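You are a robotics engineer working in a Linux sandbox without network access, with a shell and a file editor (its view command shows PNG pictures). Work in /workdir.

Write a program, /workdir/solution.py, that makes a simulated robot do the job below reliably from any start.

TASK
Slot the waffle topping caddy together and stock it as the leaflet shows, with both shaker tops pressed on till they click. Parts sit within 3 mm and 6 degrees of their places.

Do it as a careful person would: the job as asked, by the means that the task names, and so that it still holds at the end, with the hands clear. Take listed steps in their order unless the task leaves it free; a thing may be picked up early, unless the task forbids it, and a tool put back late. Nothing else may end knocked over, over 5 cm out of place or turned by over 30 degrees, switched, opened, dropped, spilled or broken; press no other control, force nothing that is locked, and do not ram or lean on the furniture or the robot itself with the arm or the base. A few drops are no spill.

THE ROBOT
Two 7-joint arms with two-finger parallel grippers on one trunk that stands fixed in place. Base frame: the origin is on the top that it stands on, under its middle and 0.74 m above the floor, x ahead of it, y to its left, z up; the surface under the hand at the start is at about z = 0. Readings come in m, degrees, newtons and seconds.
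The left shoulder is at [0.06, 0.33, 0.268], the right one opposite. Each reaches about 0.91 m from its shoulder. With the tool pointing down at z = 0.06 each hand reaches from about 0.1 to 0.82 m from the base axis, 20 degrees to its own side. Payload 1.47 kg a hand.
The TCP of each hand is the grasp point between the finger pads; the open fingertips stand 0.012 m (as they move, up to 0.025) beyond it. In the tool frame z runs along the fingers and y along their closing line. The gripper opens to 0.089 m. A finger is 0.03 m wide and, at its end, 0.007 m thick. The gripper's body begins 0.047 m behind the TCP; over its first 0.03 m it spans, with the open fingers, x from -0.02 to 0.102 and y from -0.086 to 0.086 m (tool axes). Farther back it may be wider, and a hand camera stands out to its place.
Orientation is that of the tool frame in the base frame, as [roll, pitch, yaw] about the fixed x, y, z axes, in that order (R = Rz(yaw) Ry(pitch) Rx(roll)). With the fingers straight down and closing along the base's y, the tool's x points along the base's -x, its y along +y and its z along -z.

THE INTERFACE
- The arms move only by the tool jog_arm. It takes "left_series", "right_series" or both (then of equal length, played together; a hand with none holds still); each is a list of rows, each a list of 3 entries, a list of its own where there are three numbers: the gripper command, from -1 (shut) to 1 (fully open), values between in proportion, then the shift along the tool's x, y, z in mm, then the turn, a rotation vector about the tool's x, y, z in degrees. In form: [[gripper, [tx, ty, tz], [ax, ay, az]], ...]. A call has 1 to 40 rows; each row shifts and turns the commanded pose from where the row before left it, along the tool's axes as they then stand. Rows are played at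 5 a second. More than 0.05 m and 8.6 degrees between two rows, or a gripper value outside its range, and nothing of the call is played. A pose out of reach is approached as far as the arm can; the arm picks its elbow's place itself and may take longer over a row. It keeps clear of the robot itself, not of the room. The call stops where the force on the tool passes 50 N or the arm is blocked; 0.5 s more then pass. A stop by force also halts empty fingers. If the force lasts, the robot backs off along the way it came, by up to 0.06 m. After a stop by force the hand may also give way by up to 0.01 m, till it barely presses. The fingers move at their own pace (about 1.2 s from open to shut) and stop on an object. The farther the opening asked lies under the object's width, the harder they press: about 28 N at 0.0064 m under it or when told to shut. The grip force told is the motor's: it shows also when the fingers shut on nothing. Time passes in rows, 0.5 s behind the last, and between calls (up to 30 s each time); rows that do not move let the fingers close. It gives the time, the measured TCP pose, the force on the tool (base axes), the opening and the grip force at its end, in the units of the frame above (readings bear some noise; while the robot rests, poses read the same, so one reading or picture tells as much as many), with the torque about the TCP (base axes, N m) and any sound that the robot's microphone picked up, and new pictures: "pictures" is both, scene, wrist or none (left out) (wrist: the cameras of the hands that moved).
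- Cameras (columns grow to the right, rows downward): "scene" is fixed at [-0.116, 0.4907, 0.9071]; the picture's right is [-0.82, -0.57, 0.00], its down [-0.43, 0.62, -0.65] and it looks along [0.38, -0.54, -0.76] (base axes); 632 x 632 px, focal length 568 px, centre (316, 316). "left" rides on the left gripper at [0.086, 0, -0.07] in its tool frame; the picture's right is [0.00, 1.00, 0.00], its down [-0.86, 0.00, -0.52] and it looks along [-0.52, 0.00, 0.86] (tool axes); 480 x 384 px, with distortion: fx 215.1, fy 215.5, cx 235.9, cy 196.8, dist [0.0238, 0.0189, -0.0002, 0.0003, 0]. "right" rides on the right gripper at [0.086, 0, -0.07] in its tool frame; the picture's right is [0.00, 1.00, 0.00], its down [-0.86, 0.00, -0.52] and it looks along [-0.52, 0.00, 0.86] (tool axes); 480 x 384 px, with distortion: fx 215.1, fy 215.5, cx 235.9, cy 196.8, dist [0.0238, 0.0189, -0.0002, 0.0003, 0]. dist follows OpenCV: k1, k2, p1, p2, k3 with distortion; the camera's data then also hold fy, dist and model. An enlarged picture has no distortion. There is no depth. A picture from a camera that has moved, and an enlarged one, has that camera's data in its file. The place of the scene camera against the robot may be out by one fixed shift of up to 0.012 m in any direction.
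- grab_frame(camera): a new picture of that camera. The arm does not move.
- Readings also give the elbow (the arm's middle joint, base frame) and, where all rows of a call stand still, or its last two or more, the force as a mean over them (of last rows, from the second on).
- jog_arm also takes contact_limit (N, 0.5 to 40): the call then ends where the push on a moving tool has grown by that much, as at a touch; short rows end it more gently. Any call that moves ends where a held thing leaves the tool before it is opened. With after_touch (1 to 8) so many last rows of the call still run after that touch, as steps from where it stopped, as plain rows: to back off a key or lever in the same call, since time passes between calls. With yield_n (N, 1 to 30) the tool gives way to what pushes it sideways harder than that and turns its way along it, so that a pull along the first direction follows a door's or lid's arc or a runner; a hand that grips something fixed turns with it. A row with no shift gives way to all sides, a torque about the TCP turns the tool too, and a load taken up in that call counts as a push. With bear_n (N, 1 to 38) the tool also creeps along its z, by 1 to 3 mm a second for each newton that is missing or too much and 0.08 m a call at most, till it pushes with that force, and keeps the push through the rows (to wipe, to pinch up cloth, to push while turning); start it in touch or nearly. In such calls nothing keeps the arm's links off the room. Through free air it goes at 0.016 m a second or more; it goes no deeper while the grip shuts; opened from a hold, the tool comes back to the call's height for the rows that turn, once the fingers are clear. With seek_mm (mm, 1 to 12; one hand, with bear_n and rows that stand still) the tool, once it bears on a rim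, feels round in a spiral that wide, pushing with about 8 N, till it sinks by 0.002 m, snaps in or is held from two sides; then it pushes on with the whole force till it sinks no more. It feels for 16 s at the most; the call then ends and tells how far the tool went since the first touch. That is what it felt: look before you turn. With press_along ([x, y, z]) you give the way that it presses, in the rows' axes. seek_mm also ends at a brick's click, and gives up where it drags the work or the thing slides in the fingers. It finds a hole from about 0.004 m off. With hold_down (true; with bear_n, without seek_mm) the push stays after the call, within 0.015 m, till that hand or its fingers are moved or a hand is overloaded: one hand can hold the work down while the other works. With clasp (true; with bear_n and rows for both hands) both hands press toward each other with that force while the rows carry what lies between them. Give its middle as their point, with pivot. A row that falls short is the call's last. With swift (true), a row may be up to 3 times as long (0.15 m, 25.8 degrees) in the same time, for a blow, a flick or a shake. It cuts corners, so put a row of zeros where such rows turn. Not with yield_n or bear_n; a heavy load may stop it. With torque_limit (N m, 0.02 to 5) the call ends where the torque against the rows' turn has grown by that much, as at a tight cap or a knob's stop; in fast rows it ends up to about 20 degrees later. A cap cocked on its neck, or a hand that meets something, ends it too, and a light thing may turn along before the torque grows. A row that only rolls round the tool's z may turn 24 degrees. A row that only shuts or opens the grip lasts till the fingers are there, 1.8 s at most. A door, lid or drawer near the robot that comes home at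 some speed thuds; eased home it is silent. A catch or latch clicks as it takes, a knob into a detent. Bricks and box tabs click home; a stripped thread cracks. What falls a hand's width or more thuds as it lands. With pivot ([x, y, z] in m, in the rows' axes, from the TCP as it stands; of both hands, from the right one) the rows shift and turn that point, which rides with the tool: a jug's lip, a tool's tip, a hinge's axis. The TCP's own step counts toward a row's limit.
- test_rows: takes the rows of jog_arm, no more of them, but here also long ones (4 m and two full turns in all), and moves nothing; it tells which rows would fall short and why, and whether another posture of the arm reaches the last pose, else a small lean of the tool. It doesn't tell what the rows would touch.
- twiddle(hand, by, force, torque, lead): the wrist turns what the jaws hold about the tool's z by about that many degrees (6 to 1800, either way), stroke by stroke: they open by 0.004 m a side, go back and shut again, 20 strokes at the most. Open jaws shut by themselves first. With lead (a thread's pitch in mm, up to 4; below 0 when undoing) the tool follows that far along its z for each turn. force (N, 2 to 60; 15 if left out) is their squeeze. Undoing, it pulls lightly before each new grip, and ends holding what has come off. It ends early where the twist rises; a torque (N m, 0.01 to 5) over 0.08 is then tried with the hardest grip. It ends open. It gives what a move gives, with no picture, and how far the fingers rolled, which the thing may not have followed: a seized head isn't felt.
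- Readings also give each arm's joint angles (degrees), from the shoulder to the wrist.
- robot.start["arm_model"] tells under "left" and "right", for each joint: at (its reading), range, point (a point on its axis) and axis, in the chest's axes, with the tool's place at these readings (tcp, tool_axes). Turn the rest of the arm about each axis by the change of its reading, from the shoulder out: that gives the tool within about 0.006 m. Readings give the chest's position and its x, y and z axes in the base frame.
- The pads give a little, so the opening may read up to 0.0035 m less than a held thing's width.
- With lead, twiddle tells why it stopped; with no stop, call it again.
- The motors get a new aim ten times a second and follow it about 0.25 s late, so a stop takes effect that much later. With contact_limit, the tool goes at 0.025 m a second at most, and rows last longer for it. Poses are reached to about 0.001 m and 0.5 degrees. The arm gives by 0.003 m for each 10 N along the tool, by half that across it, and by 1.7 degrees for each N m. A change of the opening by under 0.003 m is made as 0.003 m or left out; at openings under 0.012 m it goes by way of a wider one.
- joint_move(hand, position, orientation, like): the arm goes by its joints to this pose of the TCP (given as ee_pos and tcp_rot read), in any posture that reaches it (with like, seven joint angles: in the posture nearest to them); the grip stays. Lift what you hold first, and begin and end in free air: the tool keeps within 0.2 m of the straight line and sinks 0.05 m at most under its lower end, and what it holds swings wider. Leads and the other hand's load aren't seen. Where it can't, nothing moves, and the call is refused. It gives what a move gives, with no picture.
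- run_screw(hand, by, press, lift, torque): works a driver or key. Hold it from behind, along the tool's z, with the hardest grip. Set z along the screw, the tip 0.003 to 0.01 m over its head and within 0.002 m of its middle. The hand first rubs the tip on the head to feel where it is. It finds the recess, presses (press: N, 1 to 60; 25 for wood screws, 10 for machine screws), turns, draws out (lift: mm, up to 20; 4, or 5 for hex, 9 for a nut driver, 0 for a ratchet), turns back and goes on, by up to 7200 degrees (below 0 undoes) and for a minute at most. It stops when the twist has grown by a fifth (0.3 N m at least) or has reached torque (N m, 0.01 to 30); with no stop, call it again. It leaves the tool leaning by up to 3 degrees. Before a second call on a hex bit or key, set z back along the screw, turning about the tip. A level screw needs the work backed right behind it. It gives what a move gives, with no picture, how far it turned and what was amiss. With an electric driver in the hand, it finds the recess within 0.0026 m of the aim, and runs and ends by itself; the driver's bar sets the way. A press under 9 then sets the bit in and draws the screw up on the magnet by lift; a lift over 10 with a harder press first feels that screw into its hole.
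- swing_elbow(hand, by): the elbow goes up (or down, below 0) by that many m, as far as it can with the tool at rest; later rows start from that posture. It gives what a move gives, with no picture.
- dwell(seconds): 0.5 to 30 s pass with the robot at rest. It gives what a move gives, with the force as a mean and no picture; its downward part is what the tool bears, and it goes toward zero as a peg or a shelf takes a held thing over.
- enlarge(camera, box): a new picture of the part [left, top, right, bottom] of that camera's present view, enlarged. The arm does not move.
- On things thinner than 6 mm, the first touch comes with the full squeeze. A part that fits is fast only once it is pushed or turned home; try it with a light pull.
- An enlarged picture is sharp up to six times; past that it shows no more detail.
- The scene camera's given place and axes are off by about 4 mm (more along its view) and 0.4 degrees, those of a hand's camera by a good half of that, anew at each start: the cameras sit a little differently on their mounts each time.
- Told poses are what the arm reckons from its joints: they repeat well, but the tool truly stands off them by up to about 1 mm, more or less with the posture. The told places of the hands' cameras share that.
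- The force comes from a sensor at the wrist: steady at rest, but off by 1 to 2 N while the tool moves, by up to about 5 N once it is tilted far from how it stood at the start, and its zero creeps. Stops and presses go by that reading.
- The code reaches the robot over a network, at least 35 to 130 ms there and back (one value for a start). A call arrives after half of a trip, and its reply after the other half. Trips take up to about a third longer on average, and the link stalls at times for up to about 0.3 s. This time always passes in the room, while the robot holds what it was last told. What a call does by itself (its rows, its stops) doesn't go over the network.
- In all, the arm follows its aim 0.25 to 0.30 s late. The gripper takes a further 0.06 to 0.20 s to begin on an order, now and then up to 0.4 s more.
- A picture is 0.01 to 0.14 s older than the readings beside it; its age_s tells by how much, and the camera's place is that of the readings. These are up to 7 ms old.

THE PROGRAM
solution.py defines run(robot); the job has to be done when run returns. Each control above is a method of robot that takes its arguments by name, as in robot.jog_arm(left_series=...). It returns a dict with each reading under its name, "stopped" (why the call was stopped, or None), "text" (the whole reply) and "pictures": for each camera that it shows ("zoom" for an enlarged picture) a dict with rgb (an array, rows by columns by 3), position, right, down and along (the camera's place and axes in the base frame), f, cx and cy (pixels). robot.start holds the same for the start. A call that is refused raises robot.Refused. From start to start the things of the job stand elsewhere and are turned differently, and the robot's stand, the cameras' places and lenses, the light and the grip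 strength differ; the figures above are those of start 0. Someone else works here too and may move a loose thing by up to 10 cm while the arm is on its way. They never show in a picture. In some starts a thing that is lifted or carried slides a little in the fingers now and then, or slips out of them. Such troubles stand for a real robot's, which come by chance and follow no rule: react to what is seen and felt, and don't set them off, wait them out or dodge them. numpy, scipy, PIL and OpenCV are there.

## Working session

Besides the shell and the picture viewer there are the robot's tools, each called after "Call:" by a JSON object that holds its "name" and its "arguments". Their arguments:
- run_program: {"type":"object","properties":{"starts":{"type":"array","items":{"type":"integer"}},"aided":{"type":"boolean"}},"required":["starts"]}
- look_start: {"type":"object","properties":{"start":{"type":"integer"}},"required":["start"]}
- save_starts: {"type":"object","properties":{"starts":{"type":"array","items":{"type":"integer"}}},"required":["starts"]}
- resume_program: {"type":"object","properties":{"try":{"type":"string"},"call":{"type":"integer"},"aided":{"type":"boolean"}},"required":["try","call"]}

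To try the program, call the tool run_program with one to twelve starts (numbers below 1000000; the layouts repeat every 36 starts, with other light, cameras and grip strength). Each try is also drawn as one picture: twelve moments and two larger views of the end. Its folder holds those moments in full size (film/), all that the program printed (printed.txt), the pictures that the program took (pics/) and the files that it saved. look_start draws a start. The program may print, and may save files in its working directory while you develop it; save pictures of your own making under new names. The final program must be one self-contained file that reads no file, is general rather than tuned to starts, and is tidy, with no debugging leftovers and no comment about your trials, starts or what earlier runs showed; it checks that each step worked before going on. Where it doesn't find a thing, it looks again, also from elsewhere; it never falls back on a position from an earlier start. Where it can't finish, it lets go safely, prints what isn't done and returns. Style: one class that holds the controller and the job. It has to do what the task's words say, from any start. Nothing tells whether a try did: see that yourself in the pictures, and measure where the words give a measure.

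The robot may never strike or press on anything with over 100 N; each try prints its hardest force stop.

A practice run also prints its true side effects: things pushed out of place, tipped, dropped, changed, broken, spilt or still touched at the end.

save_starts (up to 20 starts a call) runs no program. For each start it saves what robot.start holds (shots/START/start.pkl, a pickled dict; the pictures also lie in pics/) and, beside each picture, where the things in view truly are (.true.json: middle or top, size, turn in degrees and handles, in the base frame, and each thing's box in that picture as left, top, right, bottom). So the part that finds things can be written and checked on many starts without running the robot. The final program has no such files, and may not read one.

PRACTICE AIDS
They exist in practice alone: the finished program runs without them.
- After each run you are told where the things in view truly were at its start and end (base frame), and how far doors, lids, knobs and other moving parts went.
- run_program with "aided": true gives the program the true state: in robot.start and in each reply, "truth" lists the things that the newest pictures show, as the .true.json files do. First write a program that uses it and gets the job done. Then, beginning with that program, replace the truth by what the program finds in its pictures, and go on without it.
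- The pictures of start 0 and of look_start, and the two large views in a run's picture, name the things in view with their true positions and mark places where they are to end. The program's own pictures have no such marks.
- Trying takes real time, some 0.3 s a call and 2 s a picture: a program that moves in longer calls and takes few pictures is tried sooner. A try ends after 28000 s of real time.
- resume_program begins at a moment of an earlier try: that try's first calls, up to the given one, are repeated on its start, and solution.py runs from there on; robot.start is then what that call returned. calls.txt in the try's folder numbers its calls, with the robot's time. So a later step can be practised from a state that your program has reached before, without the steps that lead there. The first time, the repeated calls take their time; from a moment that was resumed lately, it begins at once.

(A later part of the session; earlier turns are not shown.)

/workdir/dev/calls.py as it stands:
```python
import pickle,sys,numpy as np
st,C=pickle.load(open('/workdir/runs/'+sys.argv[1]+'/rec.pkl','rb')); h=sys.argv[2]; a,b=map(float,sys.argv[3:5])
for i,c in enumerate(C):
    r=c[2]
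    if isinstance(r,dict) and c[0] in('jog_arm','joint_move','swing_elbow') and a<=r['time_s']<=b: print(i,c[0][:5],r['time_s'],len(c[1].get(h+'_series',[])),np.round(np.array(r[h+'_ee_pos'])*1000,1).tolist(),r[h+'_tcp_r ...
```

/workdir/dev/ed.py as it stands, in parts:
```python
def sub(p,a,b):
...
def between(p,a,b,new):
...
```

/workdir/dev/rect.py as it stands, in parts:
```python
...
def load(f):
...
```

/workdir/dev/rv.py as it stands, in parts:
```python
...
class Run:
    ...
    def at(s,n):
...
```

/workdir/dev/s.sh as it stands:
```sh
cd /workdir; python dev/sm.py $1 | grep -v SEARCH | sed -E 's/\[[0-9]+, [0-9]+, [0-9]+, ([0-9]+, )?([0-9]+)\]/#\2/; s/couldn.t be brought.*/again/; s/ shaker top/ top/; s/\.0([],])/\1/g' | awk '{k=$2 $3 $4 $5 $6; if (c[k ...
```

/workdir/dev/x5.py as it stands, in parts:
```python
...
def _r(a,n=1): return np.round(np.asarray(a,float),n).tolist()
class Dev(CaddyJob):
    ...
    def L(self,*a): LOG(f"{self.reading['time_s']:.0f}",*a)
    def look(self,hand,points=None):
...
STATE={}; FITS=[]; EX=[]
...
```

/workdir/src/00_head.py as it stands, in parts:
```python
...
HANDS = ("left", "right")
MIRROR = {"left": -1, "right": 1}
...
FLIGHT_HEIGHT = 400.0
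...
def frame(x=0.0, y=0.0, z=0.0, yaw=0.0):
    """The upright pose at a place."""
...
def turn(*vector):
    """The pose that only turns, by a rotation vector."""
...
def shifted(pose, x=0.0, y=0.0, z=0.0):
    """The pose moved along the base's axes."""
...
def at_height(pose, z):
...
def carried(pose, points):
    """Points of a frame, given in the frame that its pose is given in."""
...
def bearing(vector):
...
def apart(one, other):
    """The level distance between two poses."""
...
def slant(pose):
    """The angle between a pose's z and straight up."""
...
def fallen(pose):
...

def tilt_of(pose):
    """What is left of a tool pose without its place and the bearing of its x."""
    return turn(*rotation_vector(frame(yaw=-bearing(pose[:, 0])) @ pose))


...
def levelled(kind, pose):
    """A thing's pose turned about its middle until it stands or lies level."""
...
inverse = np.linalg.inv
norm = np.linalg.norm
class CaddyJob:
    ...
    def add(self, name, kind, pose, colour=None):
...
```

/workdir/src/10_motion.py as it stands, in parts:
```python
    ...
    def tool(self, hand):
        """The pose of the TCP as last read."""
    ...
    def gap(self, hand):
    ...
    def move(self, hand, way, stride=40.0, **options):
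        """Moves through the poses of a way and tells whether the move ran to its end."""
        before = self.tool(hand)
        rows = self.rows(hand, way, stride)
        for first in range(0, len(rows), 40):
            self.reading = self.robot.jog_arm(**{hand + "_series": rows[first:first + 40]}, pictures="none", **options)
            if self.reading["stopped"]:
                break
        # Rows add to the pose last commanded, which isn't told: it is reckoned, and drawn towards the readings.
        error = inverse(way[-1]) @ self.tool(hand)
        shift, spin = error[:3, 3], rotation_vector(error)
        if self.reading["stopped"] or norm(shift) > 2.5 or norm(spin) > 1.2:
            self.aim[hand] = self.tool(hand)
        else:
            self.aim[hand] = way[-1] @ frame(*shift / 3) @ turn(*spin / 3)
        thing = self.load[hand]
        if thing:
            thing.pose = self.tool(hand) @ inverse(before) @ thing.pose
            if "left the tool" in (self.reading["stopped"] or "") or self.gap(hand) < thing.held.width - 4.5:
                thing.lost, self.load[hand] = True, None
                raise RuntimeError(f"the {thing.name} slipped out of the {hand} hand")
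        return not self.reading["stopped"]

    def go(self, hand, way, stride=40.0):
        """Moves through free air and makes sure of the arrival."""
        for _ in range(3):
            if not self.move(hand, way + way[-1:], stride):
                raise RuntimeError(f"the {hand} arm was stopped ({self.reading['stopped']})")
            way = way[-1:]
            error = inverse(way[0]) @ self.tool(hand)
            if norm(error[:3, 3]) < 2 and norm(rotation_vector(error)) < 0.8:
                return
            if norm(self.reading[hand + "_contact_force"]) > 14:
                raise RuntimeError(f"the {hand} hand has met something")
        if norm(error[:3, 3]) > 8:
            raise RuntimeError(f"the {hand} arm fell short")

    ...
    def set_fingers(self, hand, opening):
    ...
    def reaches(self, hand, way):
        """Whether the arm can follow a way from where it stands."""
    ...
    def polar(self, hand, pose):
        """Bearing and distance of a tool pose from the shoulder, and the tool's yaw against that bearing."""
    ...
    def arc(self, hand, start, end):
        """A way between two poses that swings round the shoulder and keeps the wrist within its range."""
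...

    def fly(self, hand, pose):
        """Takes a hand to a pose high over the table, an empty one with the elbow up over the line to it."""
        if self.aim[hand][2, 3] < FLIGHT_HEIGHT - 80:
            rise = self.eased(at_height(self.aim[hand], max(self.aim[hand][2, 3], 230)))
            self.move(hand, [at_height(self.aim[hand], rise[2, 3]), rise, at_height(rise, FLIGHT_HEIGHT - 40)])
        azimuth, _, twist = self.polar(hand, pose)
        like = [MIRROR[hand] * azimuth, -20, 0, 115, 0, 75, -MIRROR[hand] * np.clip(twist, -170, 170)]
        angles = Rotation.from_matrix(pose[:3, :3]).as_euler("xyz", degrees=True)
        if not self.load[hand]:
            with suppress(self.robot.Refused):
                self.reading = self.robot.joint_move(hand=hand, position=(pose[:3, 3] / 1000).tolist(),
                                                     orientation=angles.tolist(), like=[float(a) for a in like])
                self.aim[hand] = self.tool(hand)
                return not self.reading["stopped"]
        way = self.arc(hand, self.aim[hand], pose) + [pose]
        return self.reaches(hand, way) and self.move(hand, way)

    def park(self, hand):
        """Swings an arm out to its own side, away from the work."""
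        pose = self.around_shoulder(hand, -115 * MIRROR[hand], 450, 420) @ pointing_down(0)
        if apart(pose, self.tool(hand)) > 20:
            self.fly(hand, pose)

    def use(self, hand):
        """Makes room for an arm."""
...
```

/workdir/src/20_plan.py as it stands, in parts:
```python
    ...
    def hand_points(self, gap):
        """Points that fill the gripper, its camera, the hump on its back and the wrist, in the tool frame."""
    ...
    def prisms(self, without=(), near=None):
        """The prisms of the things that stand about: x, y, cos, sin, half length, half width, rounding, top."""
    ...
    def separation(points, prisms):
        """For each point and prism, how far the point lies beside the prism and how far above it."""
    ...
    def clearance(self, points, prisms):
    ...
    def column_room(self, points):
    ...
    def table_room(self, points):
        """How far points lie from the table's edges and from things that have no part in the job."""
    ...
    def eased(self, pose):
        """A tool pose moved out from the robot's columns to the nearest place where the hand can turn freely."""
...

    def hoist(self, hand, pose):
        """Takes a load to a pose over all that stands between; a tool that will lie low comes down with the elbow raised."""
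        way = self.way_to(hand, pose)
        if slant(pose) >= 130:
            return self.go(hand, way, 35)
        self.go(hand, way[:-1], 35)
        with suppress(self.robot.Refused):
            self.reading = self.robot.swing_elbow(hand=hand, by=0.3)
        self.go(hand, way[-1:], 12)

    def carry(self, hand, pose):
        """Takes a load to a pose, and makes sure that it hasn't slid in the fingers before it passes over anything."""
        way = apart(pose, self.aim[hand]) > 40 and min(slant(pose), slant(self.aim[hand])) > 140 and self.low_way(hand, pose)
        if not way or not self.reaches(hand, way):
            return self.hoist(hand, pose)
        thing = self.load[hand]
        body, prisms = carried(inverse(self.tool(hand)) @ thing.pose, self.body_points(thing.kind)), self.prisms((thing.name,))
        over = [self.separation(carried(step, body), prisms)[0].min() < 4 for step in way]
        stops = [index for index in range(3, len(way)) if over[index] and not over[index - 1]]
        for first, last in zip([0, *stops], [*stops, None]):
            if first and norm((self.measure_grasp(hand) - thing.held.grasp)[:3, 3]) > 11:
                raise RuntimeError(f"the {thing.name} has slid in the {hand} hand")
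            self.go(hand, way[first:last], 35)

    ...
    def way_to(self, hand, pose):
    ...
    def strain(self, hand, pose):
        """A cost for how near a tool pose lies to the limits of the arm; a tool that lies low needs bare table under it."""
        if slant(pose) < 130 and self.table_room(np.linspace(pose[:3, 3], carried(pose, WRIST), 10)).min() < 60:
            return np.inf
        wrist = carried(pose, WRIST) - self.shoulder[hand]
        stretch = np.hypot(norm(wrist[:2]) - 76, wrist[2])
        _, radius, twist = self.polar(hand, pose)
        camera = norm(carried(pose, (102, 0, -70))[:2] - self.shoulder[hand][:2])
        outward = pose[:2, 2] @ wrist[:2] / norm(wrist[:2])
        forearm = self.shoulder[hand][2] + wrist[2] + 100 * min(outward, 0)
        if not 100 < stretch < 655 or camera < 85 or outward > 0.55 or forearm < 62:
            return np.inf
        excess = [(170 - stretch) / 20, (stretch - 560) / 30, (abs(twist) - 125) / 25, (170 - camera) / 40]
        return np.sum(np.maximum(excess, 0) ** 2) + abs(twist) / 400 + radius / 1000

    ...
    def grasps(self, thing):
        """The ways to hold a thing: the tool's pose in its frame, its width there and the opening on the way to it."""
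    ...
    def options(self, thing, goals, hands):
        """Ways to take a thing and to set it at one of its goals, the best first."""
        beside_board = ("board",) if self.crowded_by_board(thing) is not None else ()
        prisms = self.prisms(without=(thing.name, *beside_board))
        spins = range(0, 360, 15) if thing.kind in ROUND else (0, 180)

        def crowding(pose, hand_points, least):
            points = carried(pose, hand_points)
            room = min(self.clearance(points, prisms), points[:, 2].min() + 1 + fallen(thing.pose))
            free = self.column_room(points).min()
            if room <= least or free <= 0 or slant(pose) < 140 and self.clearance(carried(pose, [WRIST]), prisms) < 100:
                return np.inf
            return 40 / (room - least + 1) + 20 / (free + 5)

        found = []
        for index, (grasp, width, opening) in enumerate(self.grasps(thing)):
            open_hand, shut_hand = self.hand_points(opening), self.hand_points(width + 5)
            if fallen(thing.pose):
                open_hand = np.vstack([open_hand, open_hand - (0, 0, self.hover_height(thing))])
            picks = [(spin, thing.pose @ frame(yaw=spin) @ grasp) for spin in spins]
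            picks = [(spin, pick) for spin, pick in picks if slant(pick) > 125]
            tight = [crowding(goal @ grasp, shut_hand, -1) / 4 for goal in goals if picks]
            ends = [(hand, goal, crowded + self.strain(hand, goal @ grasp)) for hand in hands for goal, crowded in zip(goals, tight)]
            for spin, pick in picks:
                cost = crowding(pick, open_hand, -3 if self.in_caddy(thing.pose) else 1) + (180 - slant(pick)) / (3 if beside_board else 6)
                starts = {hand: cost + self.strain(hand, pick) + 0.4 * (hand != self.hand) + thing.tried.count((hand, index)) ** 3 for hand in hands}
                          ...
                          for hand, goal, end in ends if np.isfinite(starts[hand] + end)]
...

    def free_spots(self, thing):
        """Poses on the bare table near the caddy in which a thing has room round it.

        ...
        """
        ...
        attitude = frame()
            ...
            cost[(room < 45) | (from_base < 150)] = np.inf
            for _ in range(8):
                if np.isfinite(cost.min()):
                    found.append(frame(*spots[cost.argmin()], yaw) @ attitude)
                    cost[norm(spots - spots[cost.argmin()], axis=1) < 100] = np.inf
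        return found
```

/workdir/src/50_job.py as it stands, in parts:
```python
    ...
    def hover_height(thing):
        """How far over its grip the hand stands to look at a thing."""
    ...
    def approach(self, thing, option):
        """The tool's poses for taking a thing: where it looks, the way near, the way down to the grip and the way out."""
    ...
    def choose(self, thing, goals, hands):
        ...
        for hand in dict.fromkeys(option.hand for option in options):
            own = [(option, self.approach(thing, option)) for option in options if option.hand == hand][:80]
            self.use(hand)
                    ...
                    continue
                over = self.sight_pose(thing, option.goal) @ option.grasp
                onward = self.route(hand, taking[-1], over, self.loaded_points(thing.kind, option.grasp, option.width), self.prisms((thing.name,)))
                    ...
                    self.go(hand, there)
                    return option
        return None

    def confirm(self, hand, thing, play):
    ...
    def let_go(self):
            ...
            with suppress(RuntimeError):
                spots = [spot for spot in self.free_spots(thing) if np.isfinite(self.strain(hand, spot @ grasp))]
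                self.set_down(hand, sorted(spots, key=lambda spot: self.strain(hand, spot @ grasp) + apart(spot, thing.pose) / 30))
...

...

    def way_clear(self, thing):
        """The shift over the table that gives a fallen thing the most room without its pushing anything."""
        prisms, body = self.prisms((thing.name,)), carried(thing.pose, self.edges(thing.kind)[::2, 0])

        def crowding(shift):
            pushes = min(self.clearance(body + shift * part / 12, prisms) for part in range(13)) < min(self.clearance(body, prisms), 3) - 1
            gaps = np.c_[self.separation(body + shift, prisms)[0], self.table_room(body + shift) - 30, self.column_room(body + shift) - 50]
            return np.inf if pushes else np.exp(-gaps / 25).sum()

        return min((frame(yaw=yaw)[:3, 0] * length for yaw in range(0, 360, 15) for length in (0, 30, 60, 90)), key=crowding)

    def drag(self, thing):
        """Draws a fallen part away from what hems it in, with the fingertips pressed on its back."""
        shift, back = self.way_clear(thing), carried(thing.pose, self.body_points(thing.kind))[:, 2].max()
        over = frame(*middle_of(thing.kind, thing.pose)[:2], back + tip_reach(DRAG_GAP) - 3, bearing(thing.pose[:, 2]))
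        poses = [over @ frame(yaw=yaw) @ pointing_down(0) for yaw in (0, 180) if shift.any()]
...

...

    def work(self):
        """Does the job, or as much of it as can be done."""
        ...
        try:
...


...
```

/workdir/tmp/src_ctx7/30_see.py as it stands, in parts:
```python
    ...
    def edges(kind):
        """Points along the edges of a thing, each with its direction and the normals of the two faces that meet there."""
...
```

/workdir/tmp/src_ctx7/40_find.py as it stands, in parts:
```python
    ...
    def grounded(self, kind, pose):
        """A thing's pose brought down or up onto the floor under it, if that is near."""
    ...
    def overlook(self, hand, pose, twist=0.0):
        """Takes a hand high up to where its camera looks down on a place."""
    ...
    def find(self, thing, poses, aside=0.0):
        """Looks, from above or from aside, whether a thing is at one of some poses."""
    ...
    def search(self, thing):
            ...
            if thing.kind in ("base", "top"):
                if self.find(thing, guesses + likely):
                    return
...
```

Call:
{"name": "run_program", "arguments": {"starts": [40,41,43,44], "aided": true}}

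```text
start 40: the program ran to its end; ended at 618 s after 434 calls; force stops 0; side effects: none; picture: runs/032_start40/film.png
truly, at the start (base frame, m): cross divider middle [0.34, 0.315, 0.028], turned -74.0 degrees; cross divider middle [0.393, 0.33, 0.028], turned -74.0 degrees; handle board middle [0.446, 0.346, 0.072], turned -74.0 degrees; toppings sign middle [0.192, 0.214, 0.022], turned -112.0 degrees; sugar shaker middle [0.379, -0.165, 0.043], turned 22.0 degrees; cinnamon shaker middle [0.182, -0.182, 0.043], turned 112.0 degrees; strawberry sauce bottle middle [0.377, -0.248, 0.065], turned 157.0 degrees; caramel sauce bottle middle [0.368, -0.35, 0.065], turned 50.0 degrees; sprinkles jar middle [0.28, -0.268, 0.044], turned -106.0 degrees; blueberry jar middle [0.496, 0.072, 0.044], turned -18.0 degrees; shaker top middle [0.261, -0.168, 0.009], turned 105.0 degrees; shaker top middle [0.103, -0.157, 0.009], turned -91.0 degrees; divider rest middle [0.393, 0.33, 0.011], turned -74.0 degrees; caddy base middle [0.301, 0.024, 0.024], turned -91.0 degrees; scrap tray middle [0.425, 0.586, 0.015], turned -91.0 degrees; leaflet middle [0.628, -0.264, 0.133], turned -91.0 degrees
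truly, at the end (base frame, m): cross divider middle [0.589, 0.061, 0.023], turned 0.0 degrees; cross divider middle [0.393, 0.33, 0.028], turned -74.0 degrees; handle board middle [0.446, 0.346, 0.072], turned -74.0 degrees; toppings sign middle [0.192, 0.214, 0.022], turned -112.0 degrees; sugar shaker middle [0.379, -0.165, 0.043], turned 22.0 degrees; cinnamon shaker middle [0.182, -0.182, 0.043], turned 112.0 degrees; strawberry sauce bottle middle [0.377, -0.248, 0.065], turned 157.0 degrees; caramel sauce bottle middle [0.368, -0.35, 0.065], turned 50.0 degrees; sprinkles jar middle [0.28, -0.268, 0.044], turned -106.0 degrees; blueberry jar middle [0.449, 0.001, 0.044], turned 26.0 degrees; shaker top middle [0.261, -0.168, 0.009], turned 105.0 degrees; shaker top middle [0.119, 0.13, 0.009], turned -23.0 degrees; caddy base middle [0.296, 0.017, 0.024], turned -91.0 degrees; divider rest middle [0.393, 0.33, 0.011], turned -74.0 degrees

start 41: the program ran to its end; ended at 409 s after 272 calls; force stops 0; side effects: none; picture: runs/032_start41/film.png
truly, at the start (base frame, m): cross divider middle [0.434, 0.118, 0.028], turned -46.0 degrees; cross divider middle [0.473, 0.156, 0.028], turned -46.0 degrees; handle board middle [0.512, 0.195, 0.072], turned -46.0 degrees; cinnamon shaker middle [0.19, -0.487, 0.043], turned -89.0 degrees; strawberry sauce bottle middle [0.498, -0.467, 0.065], turned 25.0 degrees; caramel sauce bottle middle [0.448, -0.065, 0.065], turned 5.0 degrees; sprinkles jar middle [0.269, -0.404, 0.044], turned 77.0 degrees; blueberry jar middle [0.498, -0.227, 0.044], turned -84.0 degrees; shaker top middle [0.41, -0.248, 0.009], turned -46.0 degrees; shaker top middle [0.322, -0.3, 0.009], turned 91.0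 degrees; divider rest middle [0.473, 0.156, 0.011], turned -46.0 degrees; caddy base middle [0.31, -0.103, 0.024], turned -85.0 degrees; leaflet middle [0.668, -0.351, 0.133], turned -85.0 degrees
truly, at the end (base frame, m): cross divider middle [0.434, 0.118, 0.028], turned -46.0 degrees; cross divider middle [0.473, 0.156, 0.028], turned -46.0 degrees; handle board middle [0.512, 0.195, 0.072], turned -46.0 degrees; toppings sign middle [0.186, -0.21, 0.022], turned -9.0 degrees; sugar shaker middle [0.093, -0.193, 0.043], turned -101.0 degrees; cinnamon shaker middle [0.19, -0.487, 0.043], turned -89.0 degrees; strawberry sauce bottle middle [0.498, -0.467, 0.065], turned 25.0 degrees; caramel sauce bottle middle [0.448, -0.065, 0.065], turned 5.0 degrees; sprinkles jar middle [0.269, -0.404, 0.044], turned 77.0 degrees; blueberry jar middle [0.412, -0.378, 0.044], turned 25.0 degrees; shaker top middle [0.41, -0.248, 0.009], turned -46.0 degrees; shaker top middle [0.227, -0.28, 0.009], turned -118.0 degrees; caddy base middle [0.31, -0.103, 0.024], turned -85.0 degrees

start 43: the program ran to its end; ended at 786 s after 507 calls; force stops 0; side effects: none; picture: runs/032_start43/film.png
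truly, at the start (base frame, m): cross divider middle [0.166, 0.064, 0.028], turned -73.0 degrees; cross divider middle [0.219, 0.08, 0.028], turned -73.0 degrees; handle board middle [0.271, 0.096, 0.072], turned -73.0 degrees; toppings sign middle [0.155, -0.224, 0.022], turned 6.0 degrees; sugar shaker middle [0.457, -0.22, 0.043], turned 51.0 degrees; cinnamon shaker middle [0.42, -0.304, 0.043], turned -89.0 degrees; strawberry sauce bottle middle [0.409, -0.104, 0.065], turned -180.0 degrees; caramel sauce bottle middle [0.341, -0.425, 0.065], turned -81.0 degrees; sprinkles jar middle [0.334, -0.593, 0.044], turned 31.0 degrees; blueberry jar middle [0.224, -0.356, 0.044], turned 10.0 degrees; shaker top middle [0.076, -0.456, 0.009], turned 98.0 degrees; shaker top middle [0.145, -0.425, 0.009], turned 97.0 degrees; caddy base middle [0.291, -0.145, 0.024], turned -88.0 degrees; divider rest middle [0.219, 0.08, 0.011], turned -73.0 degrees; leaflet middle [0.62, -0.354, 0.133], turned -84.0 degrees
truly, at the end (base frame, m): cross divider middle [0.566, 0.041, 0.023], turned 179.0 degrees; cross divider middle [0.219, 0.08, 0.028], turned -73.0 degrees; handle board middle [0.271, 0.096, 0.072], turned -73.0 degrees; toppings sign middle [0.155, -0.224, 0.022], turned 6.0 degrees; sugar shaker middle [0.232, -0.52, 0.043], turned 177.0 degrees; cinnamon shaker middle [0.42, -0.304, 0.043], turned -89.0 degrees; strawberry sauce bottle middle [0.409, -0.104, 0.065], turned -180.0 degrees; caramel sauce bottle middle [0.341, -0.425, 0.065], turned -81.0 degrees; sprinkles jar middle [0.334, -0.593, 0.044], turned 31.0 degrees; blueberry jar middle [0.224, -0.356, 0.044], turned 10.0 degrees; shaker top middle [0.613, -0.037, 0.009], turned 154.0 degrees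; shaker top middle [0.145, -0.425, 0.009], turned 97.0 degrees; divider rest middle [0.219, 0.08, 0.011], turned -73.0 degrees

start 44: the program ran to its end; ended at 1217 s after 859 calls; force stops 0; side effects: none; picture: runs/032_start44/film.png
truly, at the start (base frame, m): cross divider middle [0.226, 0.277, 0.028], turned -95.0 degrees; cross divider middle [0.281, 0.273, 0.028], turned -95.0 degrees; handle board middle [0.336, 0.268, 0.072], turned -95.0 degrees; toppings sign middle [0.606, 0.089, 0.022], turned -123.0 degrees; sugar shaker middle [0.126, -0.135, 0.043], turned 160.0 degrees; cinnamon shaker middle [0.163, -0.005, 0.043], turned 166.0 degrees; strawberry sauce bottle middle [0.361, -0.266, 0.065], turned 98.0 degrees; caramel sauce bottle middle [0.111, -0.217, 0.065], turned -74.0 degrees; sprinkles jar middle [0.485, -0.201, 0.044], turned -109.0 degrees; blueberry jar middle [0.29, -0.198, 0.044], turned -129.0 degrees; shaker top middle [0.431, 0.135, 0.009], turned -80.0 degrees; shaker top middle [0.456, 0.013, 0.009], turned 90.0 degrees; leaflet middle [0.646, -0.212, 0.133], turned -85.0 degrees; caddy base middle [0.305, -0.018, 0.024], turned -84.0 degrees; divider rest middle [0.281, 0.273, 0.011], turned -95.0 degrees
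truly, at the end (base frame, m): cross divider middle [0.177, -0.122, 0.003], turned -89.0 degrees; cross divider middle [0.281, 0.273, 0.028], turned -95.0 degrees; handle board middle [0.336, 0.268, 0.072], turned -95.0 degrees; toppings sign middle [0.606, 0.089, 0.022], turned -123.0 degrees; sugar shaker middle [0.45, 0.4, 0.043], turned 174.0 degrees; cinnamon shaker middle [0.163, -0.005, 0.043], turned 166.0 degrees; strawberry sauce bottle middle [0.361, -0.266, 0.065], turned 98.0 degrees; caramel sauce bottle middle [0.111, -0.217, 0.065], turned -74.0 degrees; sprinkles jar middle [0.485, -0.201, 0.044], turned -109.0 degrees; blueberry jar middle [0.29, -0.198, 0.044], turned -129.0 degrees; shaker top middle [0.43, 0.135, 0.009], turned -80.0 degrees; shaker top middle [0.547, 0.084, 0.009], turned 177.0 degrees; caddy base middle [0.305, -0.018, 0.024], turned -84.0 degrees
Stopped all attempts with the first shaker top failed
Stopped all attempts with the first divider failed
```

```bash
cd /workdir && bash dev/s.sh 032; python dev/t20.py | grep ^032
```

```text
== 032_start40 done 3 taps 0 618 s ['1067']
   207 TROUBLE the second top has moved
   244 EXAMINE second top #63 1 0.16 slant 180 [383, 263, 13] err [-209.6, -396.5, -2.4]
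   254 EXAMINE second top #68 1 0.15 slant 180 [345, 378, 13] err [-133.6, -536.4, -3.8]
   283 EXAMINE second top #84 1 0.17 slant 180 [378, 262, 12] err [-212.5, -391.9, -2.5]
   292 EXAMINE second top #89 1 0.15 slant 180 [345, 379, 12] err [-132.7, -537, -1.3]
   382 TROUBLE DROPPED second top
   400 TROUBLE-FREE DONE second top
   429 TROUBLE DROPPED blueberry jar
   455 EXAMINE blueberry jar #129 5 0.37 slant 90 [386, 166, 22] err [0.4, 3.1, 2.1] TILT 90
   466 FREE blueberry jar
   507 TROUBLE again
   514 TROUBLE-FREE DONE blueberry jar
   540 TROUBLE DROPPED first divider
   564 EXAMINE first divider #148 6 0.53 slant 90 [520, 174, 2] err [1, 1.4, 0.7] -0.1 TILT 90
   573 FREE first divider
   610 TROUBLE again
   618 TROUBLE-FREE DONE first divider
== 032_start41 done 3 taps 0 409 s ['705']
   210 TROUBLE DROPPED second top
   229 TROUBLE-FREE DONE second top
   259 TROUBLE DROPPED blueberry jar
   286 EXAMINE blueberry jar #68 6 0.34 slant 90 [171, 36, 23] err [0.7, 1.1, 0.7] TILT 90
   292 FREE blueberry jar
   338 TROUBLE again
   345 TROUBLE-FREE DONE blueberry jar
   372 TROUBLE DROPPED sign
   397 EXAMINE sign #85 6 0.30 slant 0 [186, -210, 22] err [-0.1, -0.2, -0.3] -0.3
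   409 TROUBLE-FREE DONE sign
== 032_start43 done 3 taps 0 786 s ['1353']
   223 TROUBLE DROPPED first top
   262 EXAMINE first top #67 1 0.48 slant 180 [393, 66, 7] err [-0.1, 0.4, 1.6] TILT 180
   265 FREE first top
   303 TROUBLE again
   346 EXAMINE first top #87 1 0.44 slant 180 [470, -61, 2] err [-3.8, 0.5, 6.9] TILT 180
   349 FREE first top
   388 TROUBLE again
   409 TROUBLE-FREE DONE first top
   439 TROUBLE DROPPED sugar shaker
   467 EXAMINE sugar shaker #111 9 0.24 slant 90 [277, -295, 26] err [-0.4, -3, -1.9] TILT 90
   505 EXAMINE sugar shaker #121 9 0.28 slant 90 [274, -295, 24] err [-3.9, -1.4, 0.5] TILT 90
   515 FREE sugar shaker
   558 TROUBLE again
   566 TROUBLE-FREE DONE sugar shaker
   596 TROUBLE DROPPED first divider
   622 EXAMINE first divider #138 4 0.29 slant 90 [486, -6, 10] err [0.7, -0.7, -6.6] -1.2 TILT 90
   631 FREE first divider
   645 TROUBLE the first divider has moved
   674 EXAMINE first divider #152 7 0.70 slant 90 [422, -8, 3] err [0.5, 0.8, 0] -0.2 TILT 90
   696 FREE first divider
   737 TROUBLE the left arm was stopped (stopped in row 17 (left hand): the arm was blocked; the commanded pose is now the measured o
   775 EXAMINE first divider #168 8 0.65 slant 0 [566, 41, 23] err [-0.2, 0.2, 0.4] 0.6
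   786 TROUBLE-FREE DONE first divider
== 032_start44 done 1 taps 0 1216 s ['2031']
   194 TROUBLE the first top has moved
   239 TROUBLE DROPPED first top
   276 EXAMINE first top #73 1 0.33 slant 176 [226, 106, 8] err [0.2, 0.4, 0.6] TILT 180
   278 FREE first top
   299 FREE-DRAG first top [-87, 23]
   299 TROUBLE again
   324 FREE first top
   366 TROUBLE again
   402 EXAMINE first top #103 1 0.37 slant 180 [511, 48, 5] err [-1.7, 0.6, 3.9] TILT 180
   405 FREE first top
   449 TROUBLE again
   487 EXAMINE first top #124 1 0.37 slant 180 [465, 53, 10] err [0.7, 1, -0.6] TILT 180
   494 FREE first top
   531 TROUBLE again
   561 FREE first top
   579 TROUBLE the left hand missed the first top
   626 TROUBLE the first top has moved
   648 TROUBLE the right hand missed the first top
   702 TROUBLE the left hand missed the first top
   748 TROUBLE the first top has moved
   770 TROUBLE the right hand missed the first top
   PRINT Stopped all attempts with the first top failed
   820 TROUBLE DROPPED sugar shaker
   847 EXAMINE sugar shaker #203 9 0.38 slant 90 [459, 55, 27] err [0.9, -1.7, -3.4] TILT 90
   858 FREE sugar shaker
   896 TROUBLE the left hand has met something
   939 EXAMINE sugar shaker #217 6 0.10 slant 6 [661, 352, 88] err [20.4, 29.1, -61.2] TILT 90
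   952 EXAMINE sugar shaker #222 1 0.00 slant 7 [507, 99, 28] err [101.3, 307.1, 0.4] TILT 90
   978 EXAMINE sugar shaker #232 6 0.10 slant 16 [663, 348, 92] err [23, 32.1, -64.5] TILT 90
   989 EXAMINE sugar shaker #237 1 0.01 slant 7 [510, 99, 48] err [104.1, 305.1, -19.8] TILT 90
   1040 EXAMINE sugar shaker #254 7 0.47 slant 90 [662, 383, 22] err [-2, -0.6, 2] TILT 90
   1076 EXAMINE first top #272 1 0.33 slant 180 [546, 84, 3] err [-1.1, 0.2, 5.4] TILT 180
   1078 FREE sugar shaker
   1119 TROUBLE again
   1126 TROUBLE-FREE DONE sugar shaker
   1163 TROUBLE DROPPED first divider
   1191 EXAMINE first divider #289 4 0.49 slant 90 [178, -124, 4] err [0.2, 1.7, -0.5] -0.0 TILT 90
   1203 FREE first divider
   1203 FREE-DRAG first divider [0, 0]
   1204 FREE first divider
   1204 FREE-DRAG first divider [0, 0]
   1206 FREE first divider
   1206 FREE-DRAG first divider [0, 0]
   1207 FREE first divider
   1207 FREE-DRAG first divider [0, 0]
   1209 FREE first divider
   1209 FREE-DRAG first divider [0, 0]
   PRINT Stopped all attempts with the first divider failed
032_40 l [374, 172, 67] sl 120 out -0.33 wr 373 190 [19, 20, 39, 141, -68, 80, 161] el 529 j5z 252 
032_40 l [457, 13, 74] sl 105 out -0.30 wr 528 139 [18, 43, -7, 105, 71, 90, -150] el 449 j5z 202 
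032_40 l [623, 81, 61] sl 97 out 0.01 wr 563 92 [-6, 54, 10, 93, 81, 78, -146] el 396 j5z 154 
032_41 r [175, 39, 66] sl 120 out -0.74 wr 553 190 [39, 41, 20, 101, 17, 92, -152] el 456 j5z 248 
032_41 r [405, -391, 75] sl 105 out -0.33 wr 351 139 [73, -40, -123, 145, 47, 54, -150] el 476 j5z 203 
032_43 l [490, 16, 65] sl 95 out 0.16 wr 434 87 [28, 42, -19, 122, 106, 93, -160] el 453 j5z 157 
032_43 r [616, -33, 64] sl 95 out 0.16 wr 541 86 [54, 52, -6, 97, -94, 77, 150] el 406 j5z 151 
032_43 r [281, -280, 67] sl 120 out -0.62 wr 326 191 [-40, -57, 105, 154, 15, 61, 116] el 416 j5z 220 
032_43 r [218, -527, 75] sl 105 out -0.60 wr 320 139 [-81, 20, -16, 148, 54, 87, -173] el 526 j5z 211 
032_43 l [515, 141, 87] sl 97 out -0.12 wr 457 117 [148, -73, -149, 90, -126, -66, 32] el 310 j5z 54 BAD ): the arm was blocked; the commanded pose is n
032_43 l [536, 60, 86] sl 97 out 0.05 wr 477 116 [157, -77, -146, 83, -122, -61, 35] el 293 j5z 54 BAD ): the arm was blocked; the commanded pose is n
032_44 l [510, 116, 63] sl 95 out -0.07 wr 450 84 [28, 49, -35, 118, 101, 108, -159] el 426 j5z 154 
032_44 l [467, 56, 66] sl 120 out -0.60 wr 614 190 [150, -80, -109, 85, -19, 88, -110] el 301 j5z 211 
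032_44 l [511, 115, 74] sl 95 out -0.07 wr 452 95 [137, -52, -136, 120, 63, 59, -152] el 418 j5z 163 
032_44 l [450, 385, 73] sl 105 out -0.41 wr 432 138 [32, 31, -8, 127, -59, 82, 158] el 492 j5z 206 
```

```bash
cd /workdir && python dev/calls.py 032_start44 left 868 900 | cut -c1-170; echo; awk '$1>=555 && $1<=650' runs/032_start44/log.txt | cut -c1-150 | head -30; python dev/calls.py 032_start44 left 574 580| cut -c1-170; echo;  python dev/calls.py 032_start43 left 720 738| cut -c1-170
```

```text
615 jog_a 869.5 2 [471.0, 65.5, 82.5] [179.8, 4.9, 35.1] [35, 17, -4, 121, 8, 44, 60] [0.2, 0.3, 0.8] 0.0601 
616 jog_a 870.9 4 [471.0, 65.5, 79.2] [179.8, 4.9, 35.1] [35, 17, -4, 122, 8, 44, 60] [0.5, 0.4, 0.8] 0.0601 
617 jog_a 875.8 21 [468.5, 63.5, 38.7] [179.8, 4.9, 35.1] [35, 22, -3, 123, 10, 38, 59] [0.4, 0.7, 0.6] 0.0601 
618 jog_a 877.7 1 [468.5, 63.5, 39.2] [179.8, 5.0, 35.1] [35, 22, -3, 123, 10, 38, 59] [-0.1, 0.1, 0.7] 0.0479 
620 jog_a 880.4 9 [472.4, 66.5, 94.0] [179.8, 4.9, 35.1] [35, 15, -4, 121, 8, 46, 61] [0.5, 0.5, -1.2] 0.0479 
622 jog_a 887.6 32 [509.8, 115.6, 260.1] [-178.7, -85.0, -91.4] [104, -95, -89, 132, -17, 36, -76] [1.8, -0.4, 0.3] 0.0479 
623 swing 889.9 0 [510.1, 115.0, 260.6] [-178.4, -85.0, -91.7] [123, -22, -122, 126, 74, 73, -136] [1.9, -0.4, -0.2] 0.0479 
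624 jog_a 894.0 17 [510.6, 114.6, 74.4] [-176.5, -85.1, -93.7] [137, -52, -136, 120, 63, 59, -152] [2.1, 0.0, 6.5] 0.0479 
625 jog_a 895.0 2 [510.5, 114.8, 74.3] [-175.7, -85.2, -94.7] [137, -52, -137, 120, 64, 60, -153] [1.0, 0.8, 10.0] 0.0479 
626 jog_a 896.0 2 [510.6, 114.7, 74.3] [-177.6, -85.3, -92.2] [137, -52, -137, 120, 64, 60, -153] [1.5, 0.2, 15.8] 0.0479 
628 jog_a 898.7 8 [510.9, 114.0, 252.3] [174.7, -84.4, -84.3] [124, -22, -122, 127, 74, 72, -136] [1.9, -0.2, -0.4] 0.0479 
629 jog_a 899.8 2 [510.9, 114.5, 259.8] [177.0, -85.0, -87.1] [123, -22, -122, 126, 73, 73, -135] [2.1, 0.0, -0.1] 0.0479 

556  #139 l see first shaker top q0.00 d [0.0, 0.0, 0.0] [0.0, 0.0, 0.0] err [23.6, 50.5, 0.3]
557  #140 l see first shaker top q0.00 d [27.5, -28.7, 0.0] [0.0, 0.0, 0.0] err [76.1, 59.3, 12.4] TILT 180
558  #141 l see first shaker top q0.28 d [5.9, 7.3, 8.4] [-0.2, -0.0, 0.1] err [4.5, -8.4, -45.7] TILT 180
560  #142 l see sign q0.42 d [0.1, -0.4, 0.0] [0.0, 0.0, 0.1] err [-0.1, 0.0, -0.0] 0.2
561  #143 l see second shaker top q1.00 d [0.3, -0.2, 0.0] [0.0, 0.0, 0.0] err [0.1, -0.2, 0.5]
561 FREE first shaker top
569 CHOOSE first shaker top ('left', 9.2, 180, 'grasp', 3, [470.0, 260.0]) [517.0, 90.0]
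569  #144 l see first shaker top q0.31 d [1.2, 3.0, 1.8] [-0.2, -0.0, 0.2] err [23.6, 8.3, -39.6] TILT 180
572  #145 l see first shaker top q0.29 d [-0.0, -0.2, -0.0] [0.3, -0.0, -0.2] err [23.6, 8.1, -39.6] TILT 180
579 TROUBLE RuntimeError: the left hand missed the first shaker top
584 SEARCH first shaker top
600  #151 l see first shaker top q0.00 d [9.6, 18.6, 0.0] [0.0, 0.0, 0.0] err [-5.7, -13.2, 0.1] TILT 180
602  #152 l see first shaker top q0.00 d [-11.3, -11.4, 0.0] [0.0, 0.0, 0.0] err [-106.1, -4.5, 0.3]
604  #153 l see first shaker top q0.00 d [0.0, 0.0, 0.0] [0.0, 0.0, 0.0] err [36.7, 52.5, 6.3] TILT 180
606  #154 l see first shaker top q0.00 d [0.0, 0.0, 0.0] [0.0, 0.0, 0.0] err [61.3, 18.4, 14.2] TILT 180
608  #155 l see first shaker top q0.00 d [0.0, 0.0, 0.0] [0.0, 0.0, 0.0] err [22.8, 51.6, 0.6]
609  #156 l see first shaker top q0.36 d [3.1, 0.3, 4.4] [1.4, 0.0, -1.0] err [11.6, -3.2, -45.0] TILT 180
610  #157 l see sign q0.43 d [-0.0, -0.1, 0.0] [0.0, 0.0, -0.2] err [-0.2, -0.0, -0.0] -0.0
610 FREE first shaker top
624 CHOOSE first shaker top ('right', 9.9, 180, 'grasp', 3, [450.0, -80.0]) [520.0, 82.0]
624  #158 r see first shaker top q0.25 d [-0.4, 0.8, -0.5] [0.1, -0.0, -0.1] err [19.3, 9.1, -41.6] TILT 180
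626  #159 r see first shaker top q0.27 d [-1.7, -0.2, -2.4] [1.1, -0.0, -0.8] err [22.0, 8.8, -40.4] TILT 180
626 TROUBLE RuntimeError: the first shaker top has moved
630 FREE first shaker top
638 CHOOSE first shaker top ('right', 9.5, 180, 'grasp', 3, [450.0, -80.0]) [521.0, 86.0]
638  #160 r see first shaker top q0.27 d [0.5, 0.6, 0.7] [1.6, 0.0, -1.1] err [21.7, 9.2, -40.5] TILT 180
640  #161 r see first shaker top q0.27 d [0.5, 0.3, 0.8] [1.2, 0.0, -0.8] err [20.8, 9.3, -40.9] TILT 180
648 TROUBLE RuntimeError: the right hand missed the first shaker top
415 jog_a 574.1 4 [520.3, 60.6, 98.1] [-179.9, -25.0, 90.2] [35, 32, 4, 94, -22, 71, 139] [0.5, 0.4, 0.4] 0.0662 
416 jog_a 577.3 13 [521.0, 70.9, 76.8] [-179.9, -25.0, 90.2] [35, 33, 3, 97, -23, 68, 140] [0.5, 0.4, 0.3] 0.0659 
417 jog_a 579.1 1 [520.9, 70.7, 76.7] [-179.9, -25.0, 90.2] [35, 33, 3, 97, -23, 68, 140] [0.5, 0.3, 0.2] 0.0 

468 jog_a 720.6 7 [446.6, 27.6, 64.0] [-180.0, 7.1, 104.9] [41, 16, -4, 129, 11, 30, 133] [0.1, 0.2, -0.1] 0.0572 
470 jog_a 729.7 40 [512.2, 133.8, 260.3] [174.9, -77.6, -73.8] [118, -67, -102, 107, -158, -38, 78] [-0.5, -0.7, 0.6] 0.0572 
471 jog_a 731.1 4 [515.9, 140.8, 260.5] [-180.0, -82.9, -89.8] [128, -69, -110, 94, -154, -55, 71] [-0.3, -0.3, 0.4] 0.0572 
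472 swing 732.9 0 [515.9, 140.1, 261.1] [-178.9, -83.0, -90.9] [164, -42, -169, 100, -105, -84, 39] [-0.6, -0.8, 0.8] 0.0572 
473 jog_a 736.8 18 [515.2, 140.9, 86.7] [-179.3, -82.9, -90.4] [148, -73, -149, 90, -126, -66, 32] [-0.5, -0.6, 0.4] 0.0572 ): the arm was blocked; the commanded pose is 
```

```bash
cd /workdir && awk '$1>=896 && $1<=915' runs/032_start44/log.txt | cut -c1-170 | head; cat > tmp/q.py <<'E'
exec(open('/workdir/dev/rv.py').read())
d='runs/032_start44'; R=Run(d); n=max(R.STATE); j,v=R.at(n); EX,j.bare_table=pickle.load(open(d+'/ex.pkl','rb'))
th=j.things['first divider']; th.pose=j.grounded('divider',EX[-1][-1]); th.lost=False
S=j.free_spots(th); print(len(S), th.pose)
pr=j.prisms((th.name,))
for idx,(g,w,o) in enumerate(j.grasps(th)):
    if idx<6: continue
    H=j.hand_points(o); H=np.vstack([H,H-(0,0,j.hover_height(th))])
    for spin in (0,180):
        p=th.pose@frame(yaw=spin)@g
        if slant(p)>125:
            P=carried(p,H); print(idx,spin,j.clearance(P,pr),P[:,2].min(),j.column_room(P).min(),[j.strain(h,p) for h in HANDS])
    for h in HANDS: print(h,sum(np.isfinite(j.strain(h,s@g)) for s in S))
O=j.options(th,S,HANDS); print(len(O),[(o.hand,round(o.cost,1),o.goal[:2,3],round(bearing(o.goal[:,0]))) for o in O[:10]])
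E
python tmp/q.py
```

```text
896 TROUBLE RuntimeError: the left hand has met something
908   lower 300 4 STOP after -1.6 foot 15.7
912 SEARCH sugar shaker
96 [[  -0.02    0.     -1.    200.77]
 [   1.      0.     -0.02 -123.15]
 [   0.     -1.     -0.      3.  ]
 [   0.      0.      0.      1.  ]]
6 0 -8.616209054256373 1.1473813825004378 31.5894977188363 [np.float64(0.6849354773926202), np.float64(0.5383840036949872)]
left 7
right 5
7 0 -10.65630930819475 1.1473813825004093 44.02182278717213 [np.float64(0.7465743407704137), np.float64(10.049836653156376)]
left 7
right 9
0 []
```

```bash
cd /workdir && python dev/calls.py 032_start44 left 899 916 | cut -c1-190
```

```text
629 jog_a 899.8 2 [510.9, 114.5, 259.8] [177.0, -85.0, -87.1] [123, -22, -122, 126, 73, 73, -135] [2.1, 0.0, -0.1] 0.0479 
630 swing 900.8 0 [511.2, 114.7, 260.3] [177.0, -84.9, -87.1] [132, -18, -132, 126, 76, 77, -136] [1.8, -0.1, 0.0] 0.0479 
631 jog_a 904.9 17 [510.5, 115.0, 74.6] [-179.3, -85.0, -91.1] [142, -48, -142, 120, 67, 64, -154] [0.8, 0.2, 5.2] 0.0479 
632 jog_a 905.9 2 [511.6, 114.0, 74.6] [179.9, -85.2, -89.9] [142, -49, -142, 120, 68, 64, -154] [1.3, 0.8, 10.2] 0.0479 
633 jog_a 906.9 2 [510.9, 114.3, 74.2] [-172.3, -85.4, -97.8] [143, -48, -143, 120, 68, 65, -155] [1.7, 0.6, 16.5] 0.0479 
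634 jog_a 907.9 40 [510.0, 114.7, 74.4] [-176.3, -84.8, -93.4] [142, -48, -142, 120, 68, 64, -155] [1.6, -0.5, 1.8] 0.0479 : the force on the tool changed by as much as was as
635 jog_a 909.1 1 [509.2, 116.1, 74.4] [178.3, -84.7, -88.0] [142, -48, -142, 121, 68, 64, -154] [1.5, -0.2, 1.3] 0.0562 
636 jog_a 912.5 13 [509.0, 115.8, 199.4] [178.2, -84.6, -88.0] [135, -27, -134, 126, 74, 71, -143] [1.6, -0.5, 1.5] 0.0562 
```

```bash
cd /workdir && cat > tmp/e.py <<'E'
exec(open('/workdir/dev/ed.py').read())
between('20_plan.py','    def hoist(self','    def carry(self','''    def hoist(self, hand, pose):
        """Takes a load to a pose over all that stands between; a tool that will lie low comes down with the elbow raised."""
        if lies_low(pose):
            self.fly(hand, at_height(pose, FLIGHT_HEIGHT - 100))
            with suppress(self.robot.Refused):
                self.reading = self.robot.swing_elbow(hand=hand, by=0.3)
            if abs(self.reading[hand + "_joint angles"][-1]) < 90:
                raise RuntimeError(f"the {hand} wrist would hang under the tool")
        self.go(hand, self.way_to(hand, pose), 12 if lies_low(pose) else 35)

''')
sub('20_plan.py','if slant(pose) < 130 and self.table_room','if lies_low(pose) and self.table_room')
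sub('00_head.py','''def tilt_of(pose):''','''def lies_low(tool):
    return slant(tool) < 130


def tilt_of(pose):''')
between('10_motion.py','''        thing = self.load[hand]
        if thing:
            thing.pose = self.tool(hand) @ inverse(before)''','    def go(self','''        return self.follow_load(hand, before)

    def follow_load(self, hand, before):
        """Takes a hand's load along from the tool's pose before a move, and tells whether the move ran to its end."""
        thing = self.load[hand]
        if thing:
            thing.pose = self.tool(hand) @ inverse(before) @ thing.pose
            if "left the tool" in (self.reading["stopped"] or "") or self.gap(hand) < thing.held.width - 4.5:
                thing.lost, self.load[hand] = True, None
                raise RuntimeError(f"the {thing.name} slipped out of the {hand} hand")
        return not self.reading["stopped"]

''')
between('10_motion.py','    def fly(self','    def park(self','''    def fly(self, hand, pose):
        """Takes a hand to a pose high over the table, if it is empty or will lie low with the elbow up over the line to it."""
        if self.aim[hand][2, 3] < FLIGHT_HEIGHT - 80:
            rise = self.eased(at_height(self.aim[hand], max(self.aim[hand][2, 3], 230)))
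            self.move(hand, [at_height(self.aim[hand], rise[2, 3]), rise, at_height(rise, FLIGHT_HEIGHT - 40)])
        azimuth, _, twist = self.polar(hand, pose)
        roll = np.degrees(np.arcsin(pose[2, 0])) * np.sin(np.radians(twist)) * lies_low(pose)
        like = [MIRROR[hand] * azimuth, -20 + abs(roll) / 3, 0, 115, MIRROR[hand] * roll, 75, -MIRROR[hand] * np.clip(twist + roll / 2, -170, 170)]
        angles, before = Rotation.from_matrix(pose[:3, :3]).as_euler("xyz", degrees=True), self.tool(hand)
        if not self.load[hand] or lies_low(pose):
            with suppress(self.robot.Refused):
                self.reading = self.robot.joint_move(hand=hand, position=(pose[:3, 3] / 1000).tolist(),
                                                     orientation=angles.tolist(), like=[float(a) for a in like])
                self.aim[hand] = self.tool(hand)
                return self.follow_load(hand, before)
        way = self.arc(hand, self.aim[hand], pose) + [pose]
        return self.reaches(hand, way) and self.move(hand, way)

''')
sub('40_find.py','self.find(thing, guesses + likely)','self.find(thing, guesses + [pose for pose in likely if not fallen(pose)])')
sub('50_job.py','if np.isfinite(self.strain(hand, spot @ grasp))]','if np.isfinite(self.strain(hand, spot @ grasp)) and apart(spot, thing.pose) > 15]')
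between('50_job.py','    def way_clear(self','    def drag(self','''    def way_clear(self, thing):
        """The shift over the table that gives a fallen thing and the hand on it the most room without its pushing anything."""
        prisms, body = self.prisms((thing.name,)), carried(thing.pose, self.edges(thing.kind)[::2, 0])
        picks = [(levelled(thing.kind, thing.pose) @ frame(yaw=spin) @ grasp, opening) for grasp, _, opening in self.grasps(thing) for spin in (0, 180)]
        hands = [carried(pick, self.hand_points(opening)) for pick, opening in picks if not lies_low(pick)]

        def room(shift):
            if min(self.clearance(body + shift * part / 12, prisms) for part in range(13)) < min(self.clearance(body, prisms), 3) - 1:
                return -np.inf
            for_hand = max((min(self.clearance(points + shift, prisms), self.column_room(points + shift).min()) for points in hands), default=0)
            return min(for_hand, self.separation(body + shift, prisms)[0].min() + 5, self.table_room(body + shift).min() - 20) - norm(shift) / 20

        return max((frame(yaw=yaw)[:3, 0] * length for yaw in range(0, 360, 15) for length in (0, 20, 40, 60, 90)), key=room)

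''')
sub('dev/x9.py','''    def work(self):''','''    def set_fingers(self,hand,o):
        w=lies_low(self.aim[hand]) and self.aim[hand][2,3]<100
        def show():
            self.look(hand); self.L('FREE-T',_r(self.tool(hand)[:3,3]),[(_r(carried(inverse(self.tool(hand)),np.array(t['centre'])*1000)),t['tilt']) for t in self.T if norm(np.array(t['centre'])*1000-self.tool(hand)[:3,3])<90])
        if w: show()
        super().set_fingers(hand,o)
        if w: show()
    def work(self):''')
E
python tmp/e.py && python dev/build.py x_rec.py x_aid.py x5.py x9.py && cat >> tmp/q.py <<'E'
import time; t=time.time(); print(j.way_clear(th),time.time()-t)
th.pose=shifted(th.pose,*j.way_clear(th)); O=j.options(th,j.free_spots(th),HANDS); print(len(O),[(o.hand,round(o.cost,1),o.goal[:2,3],round(bearing(o.goal[:,0]))) for o in O[:3]])
E
python tmp/q.py | tail -2
```

```text
1880 lines
[ 20.   -34.64   0.  ] 0.2924821376800537
0 []
```

```bash
cd /workdir && cat >> tmp/q.py <<'E'
for k in range(3):
  for idx,(g,w,o) in enumerate(j.grasps(th)):
    if idx<6: continue
    H=j.hand_points(o); p=th.pose@g; P=carried(p,H); b,a=j.separation(P,pr); m=np.maximum(b,a); i,kk=np.unravel_index(m.argmin(),m.shape); print(idx,m.min(),H[i],pr[kk])
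  s=j.way_clear(th); print(s); th.pose=shifted(th.pose,*s)
E
python tmp/q.py | tail -9
```

```text
6 22.59729981586785 [  0.    76.28 -52.  ] [164.9   -2.51   1.     0.     0.     0.    24.    74.  ]
7 -23.26081859399202 [ 57.6 -25.  -50. ] [ 112.91 -217.41    1.      0.      0.      0.     24.     92.  ]
[0. 0. 0.]
6 22.59729981586785 [  0.    76.28 -52.  ] [164.9   -2.51   1.     0.     0.     0.    24.    74.  ]
7 -23.26081859399202 [ 57.6 -25.  -50. ] [ 112.91 -217.41    1.      0.      0.      0.     24.     92.  ]
[0. 0. 0.]
6 22.59729981586785 [  0.    76.28 -52.  ] [164.9   -2.51   1.     0.     0.     0.    24.    74.  ]
7 -23.26081859399202 [ 57.6 -25.  -50. ] [ 112.91 -217.41    1.      0.      0.      0.     24.     92.  ]
[0. 0. 0.]
```

```bash
cd /workdir && cat > tmp/e.py <<'E'
exec(open('/workdir/dev/ed.py').read())
between('20_plan.py','            tight = [crowding','            for spin, pick in picks:','''            ends = [(hand, goal, self.strain(hand, goal @ grasp)) for hand in hands for goal in goals if picks]
            ends = [(hand, goal, end + crowding(goal @ grasp, shut_hand, -1) / 4) for hand, goal, end in ends if np.isfinite(end)]
''')
sub('20_plan.py','for _ in range(8):','for _ in range(30 if fallen(thing.pose) else 8):')
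sub('20_plan.py','spots[cost.argmin()], axis=1) < 100]','spots[cost.argmin()], axis=1) < 70]')
between('50_job.py','            own = [(option, self.approach','                over = self.sight_pose','''            own, failures = [option for option in options if option.hand == hand], []
            self.use(hand)
            self.overlook(hand, thing.pose, np.clip(self.polar(hand, self.approach(thing, own[0]).look)[2], -120, 120))
            for option in own:
                if (option.spin, option.index) in failures or len(failures) > 60:
                    continue
                self.opening[hand], poses = option.opening, self.approach(thing, option)
                there = self.way_to(hand, poses.look)
                taking = [*there, *poses.near, *poses.down, *poses.out]
''')
sub('50_job.py','''                    return option
        return None''','''                    return option
                failures.append(None if self.reaches(hand, taking) else (option.spin, option.index))
        return None''')
E
python tmp/e.py; cat > dev/t21.py <<'E'
exec(open('/workdir/dev/rv.py').read())
import time
seen=set()
for d in sorted(glob.glob('runs/0[23]*'))[::-1]:
    L=int(d.split('start')[1])%36
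    if L in seen or not os.path.exists(d+'/ex.pkl'): continue
    try:
        R=Run(d); X=pickle.load(open(d+'/ex.pkl','rb')); n=min(k for k,s in R.STATE.items() if 'rest' in s[0]); j,v=R.at(n); j.bare_table=X[1]; j.bare_table.shape
    except Exception: continue
    seen.add(L); out=[]
    for t in j.things.values(): t.tried=[]
    for name,att in (('first divider',frame(z=3)@turn(90,0,0)),('sign',frame(z=8.5)@turn(90,0,0)),('sprinkles jar',frame(z=24)@turn(0,90,0)),('first shaker top',frame(z=17)@turn(0,180,0))):
        th=j.things[name]; p0=th.pose; s=j.free_spots(th)[0]; th.pose=s@att; t0=time.time()
        O=j.options(th,j.free_spots(th),HANDS); th.pose=p0
        out.append(f"{name[-4:]} {len({id(o.goal) for o in O})} {O[0].cost if O else -1:.0f} {time.time()-t0:.0f}s")
    print(L,' | '.join(out))
E
python dev/t21.py
```

```text
8 ider 8 19 1s | sign 0 -1 1s |  jar 0 -1 3s |  top 6 18 1s
7 ider 15 18 0s | sign 38 12 0s |  jar 65 5 2s |  top 0 -1 0s
5 ider 8 18 0s | sign 0 -1 0s |  jar 25 9 3s |  top 7 17 0s
4 ider 0 -1 0s | sign 0 -1 0s |  jar 0 -1 3s |  top 0 -1 0s
6 ider 11 18 0s | sign 0 -1 0s |  jar 0 -1 2s |  top 12 18 0s
3 ider 8 18 0s | sign 0 -1 0s |  jar 0 -1 3s |  top 4 20 0s
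1 ider 27 18 1s | sign 28 12 0s |  jar 0 -1 3s |  top 4 17 0s
0 ider 0 -1 0s | sign 10 21 0s |  jar 0 -1 3s |  top 3 18 0s
11 ider 7 18 1s | sign 0 -1 0s |  jar 35 14 3s |  top 7 18 0s
2 ider 3 18 0s | sign 9 12 0s |  jar 0 -1 2s |  top 1 18 0s
```

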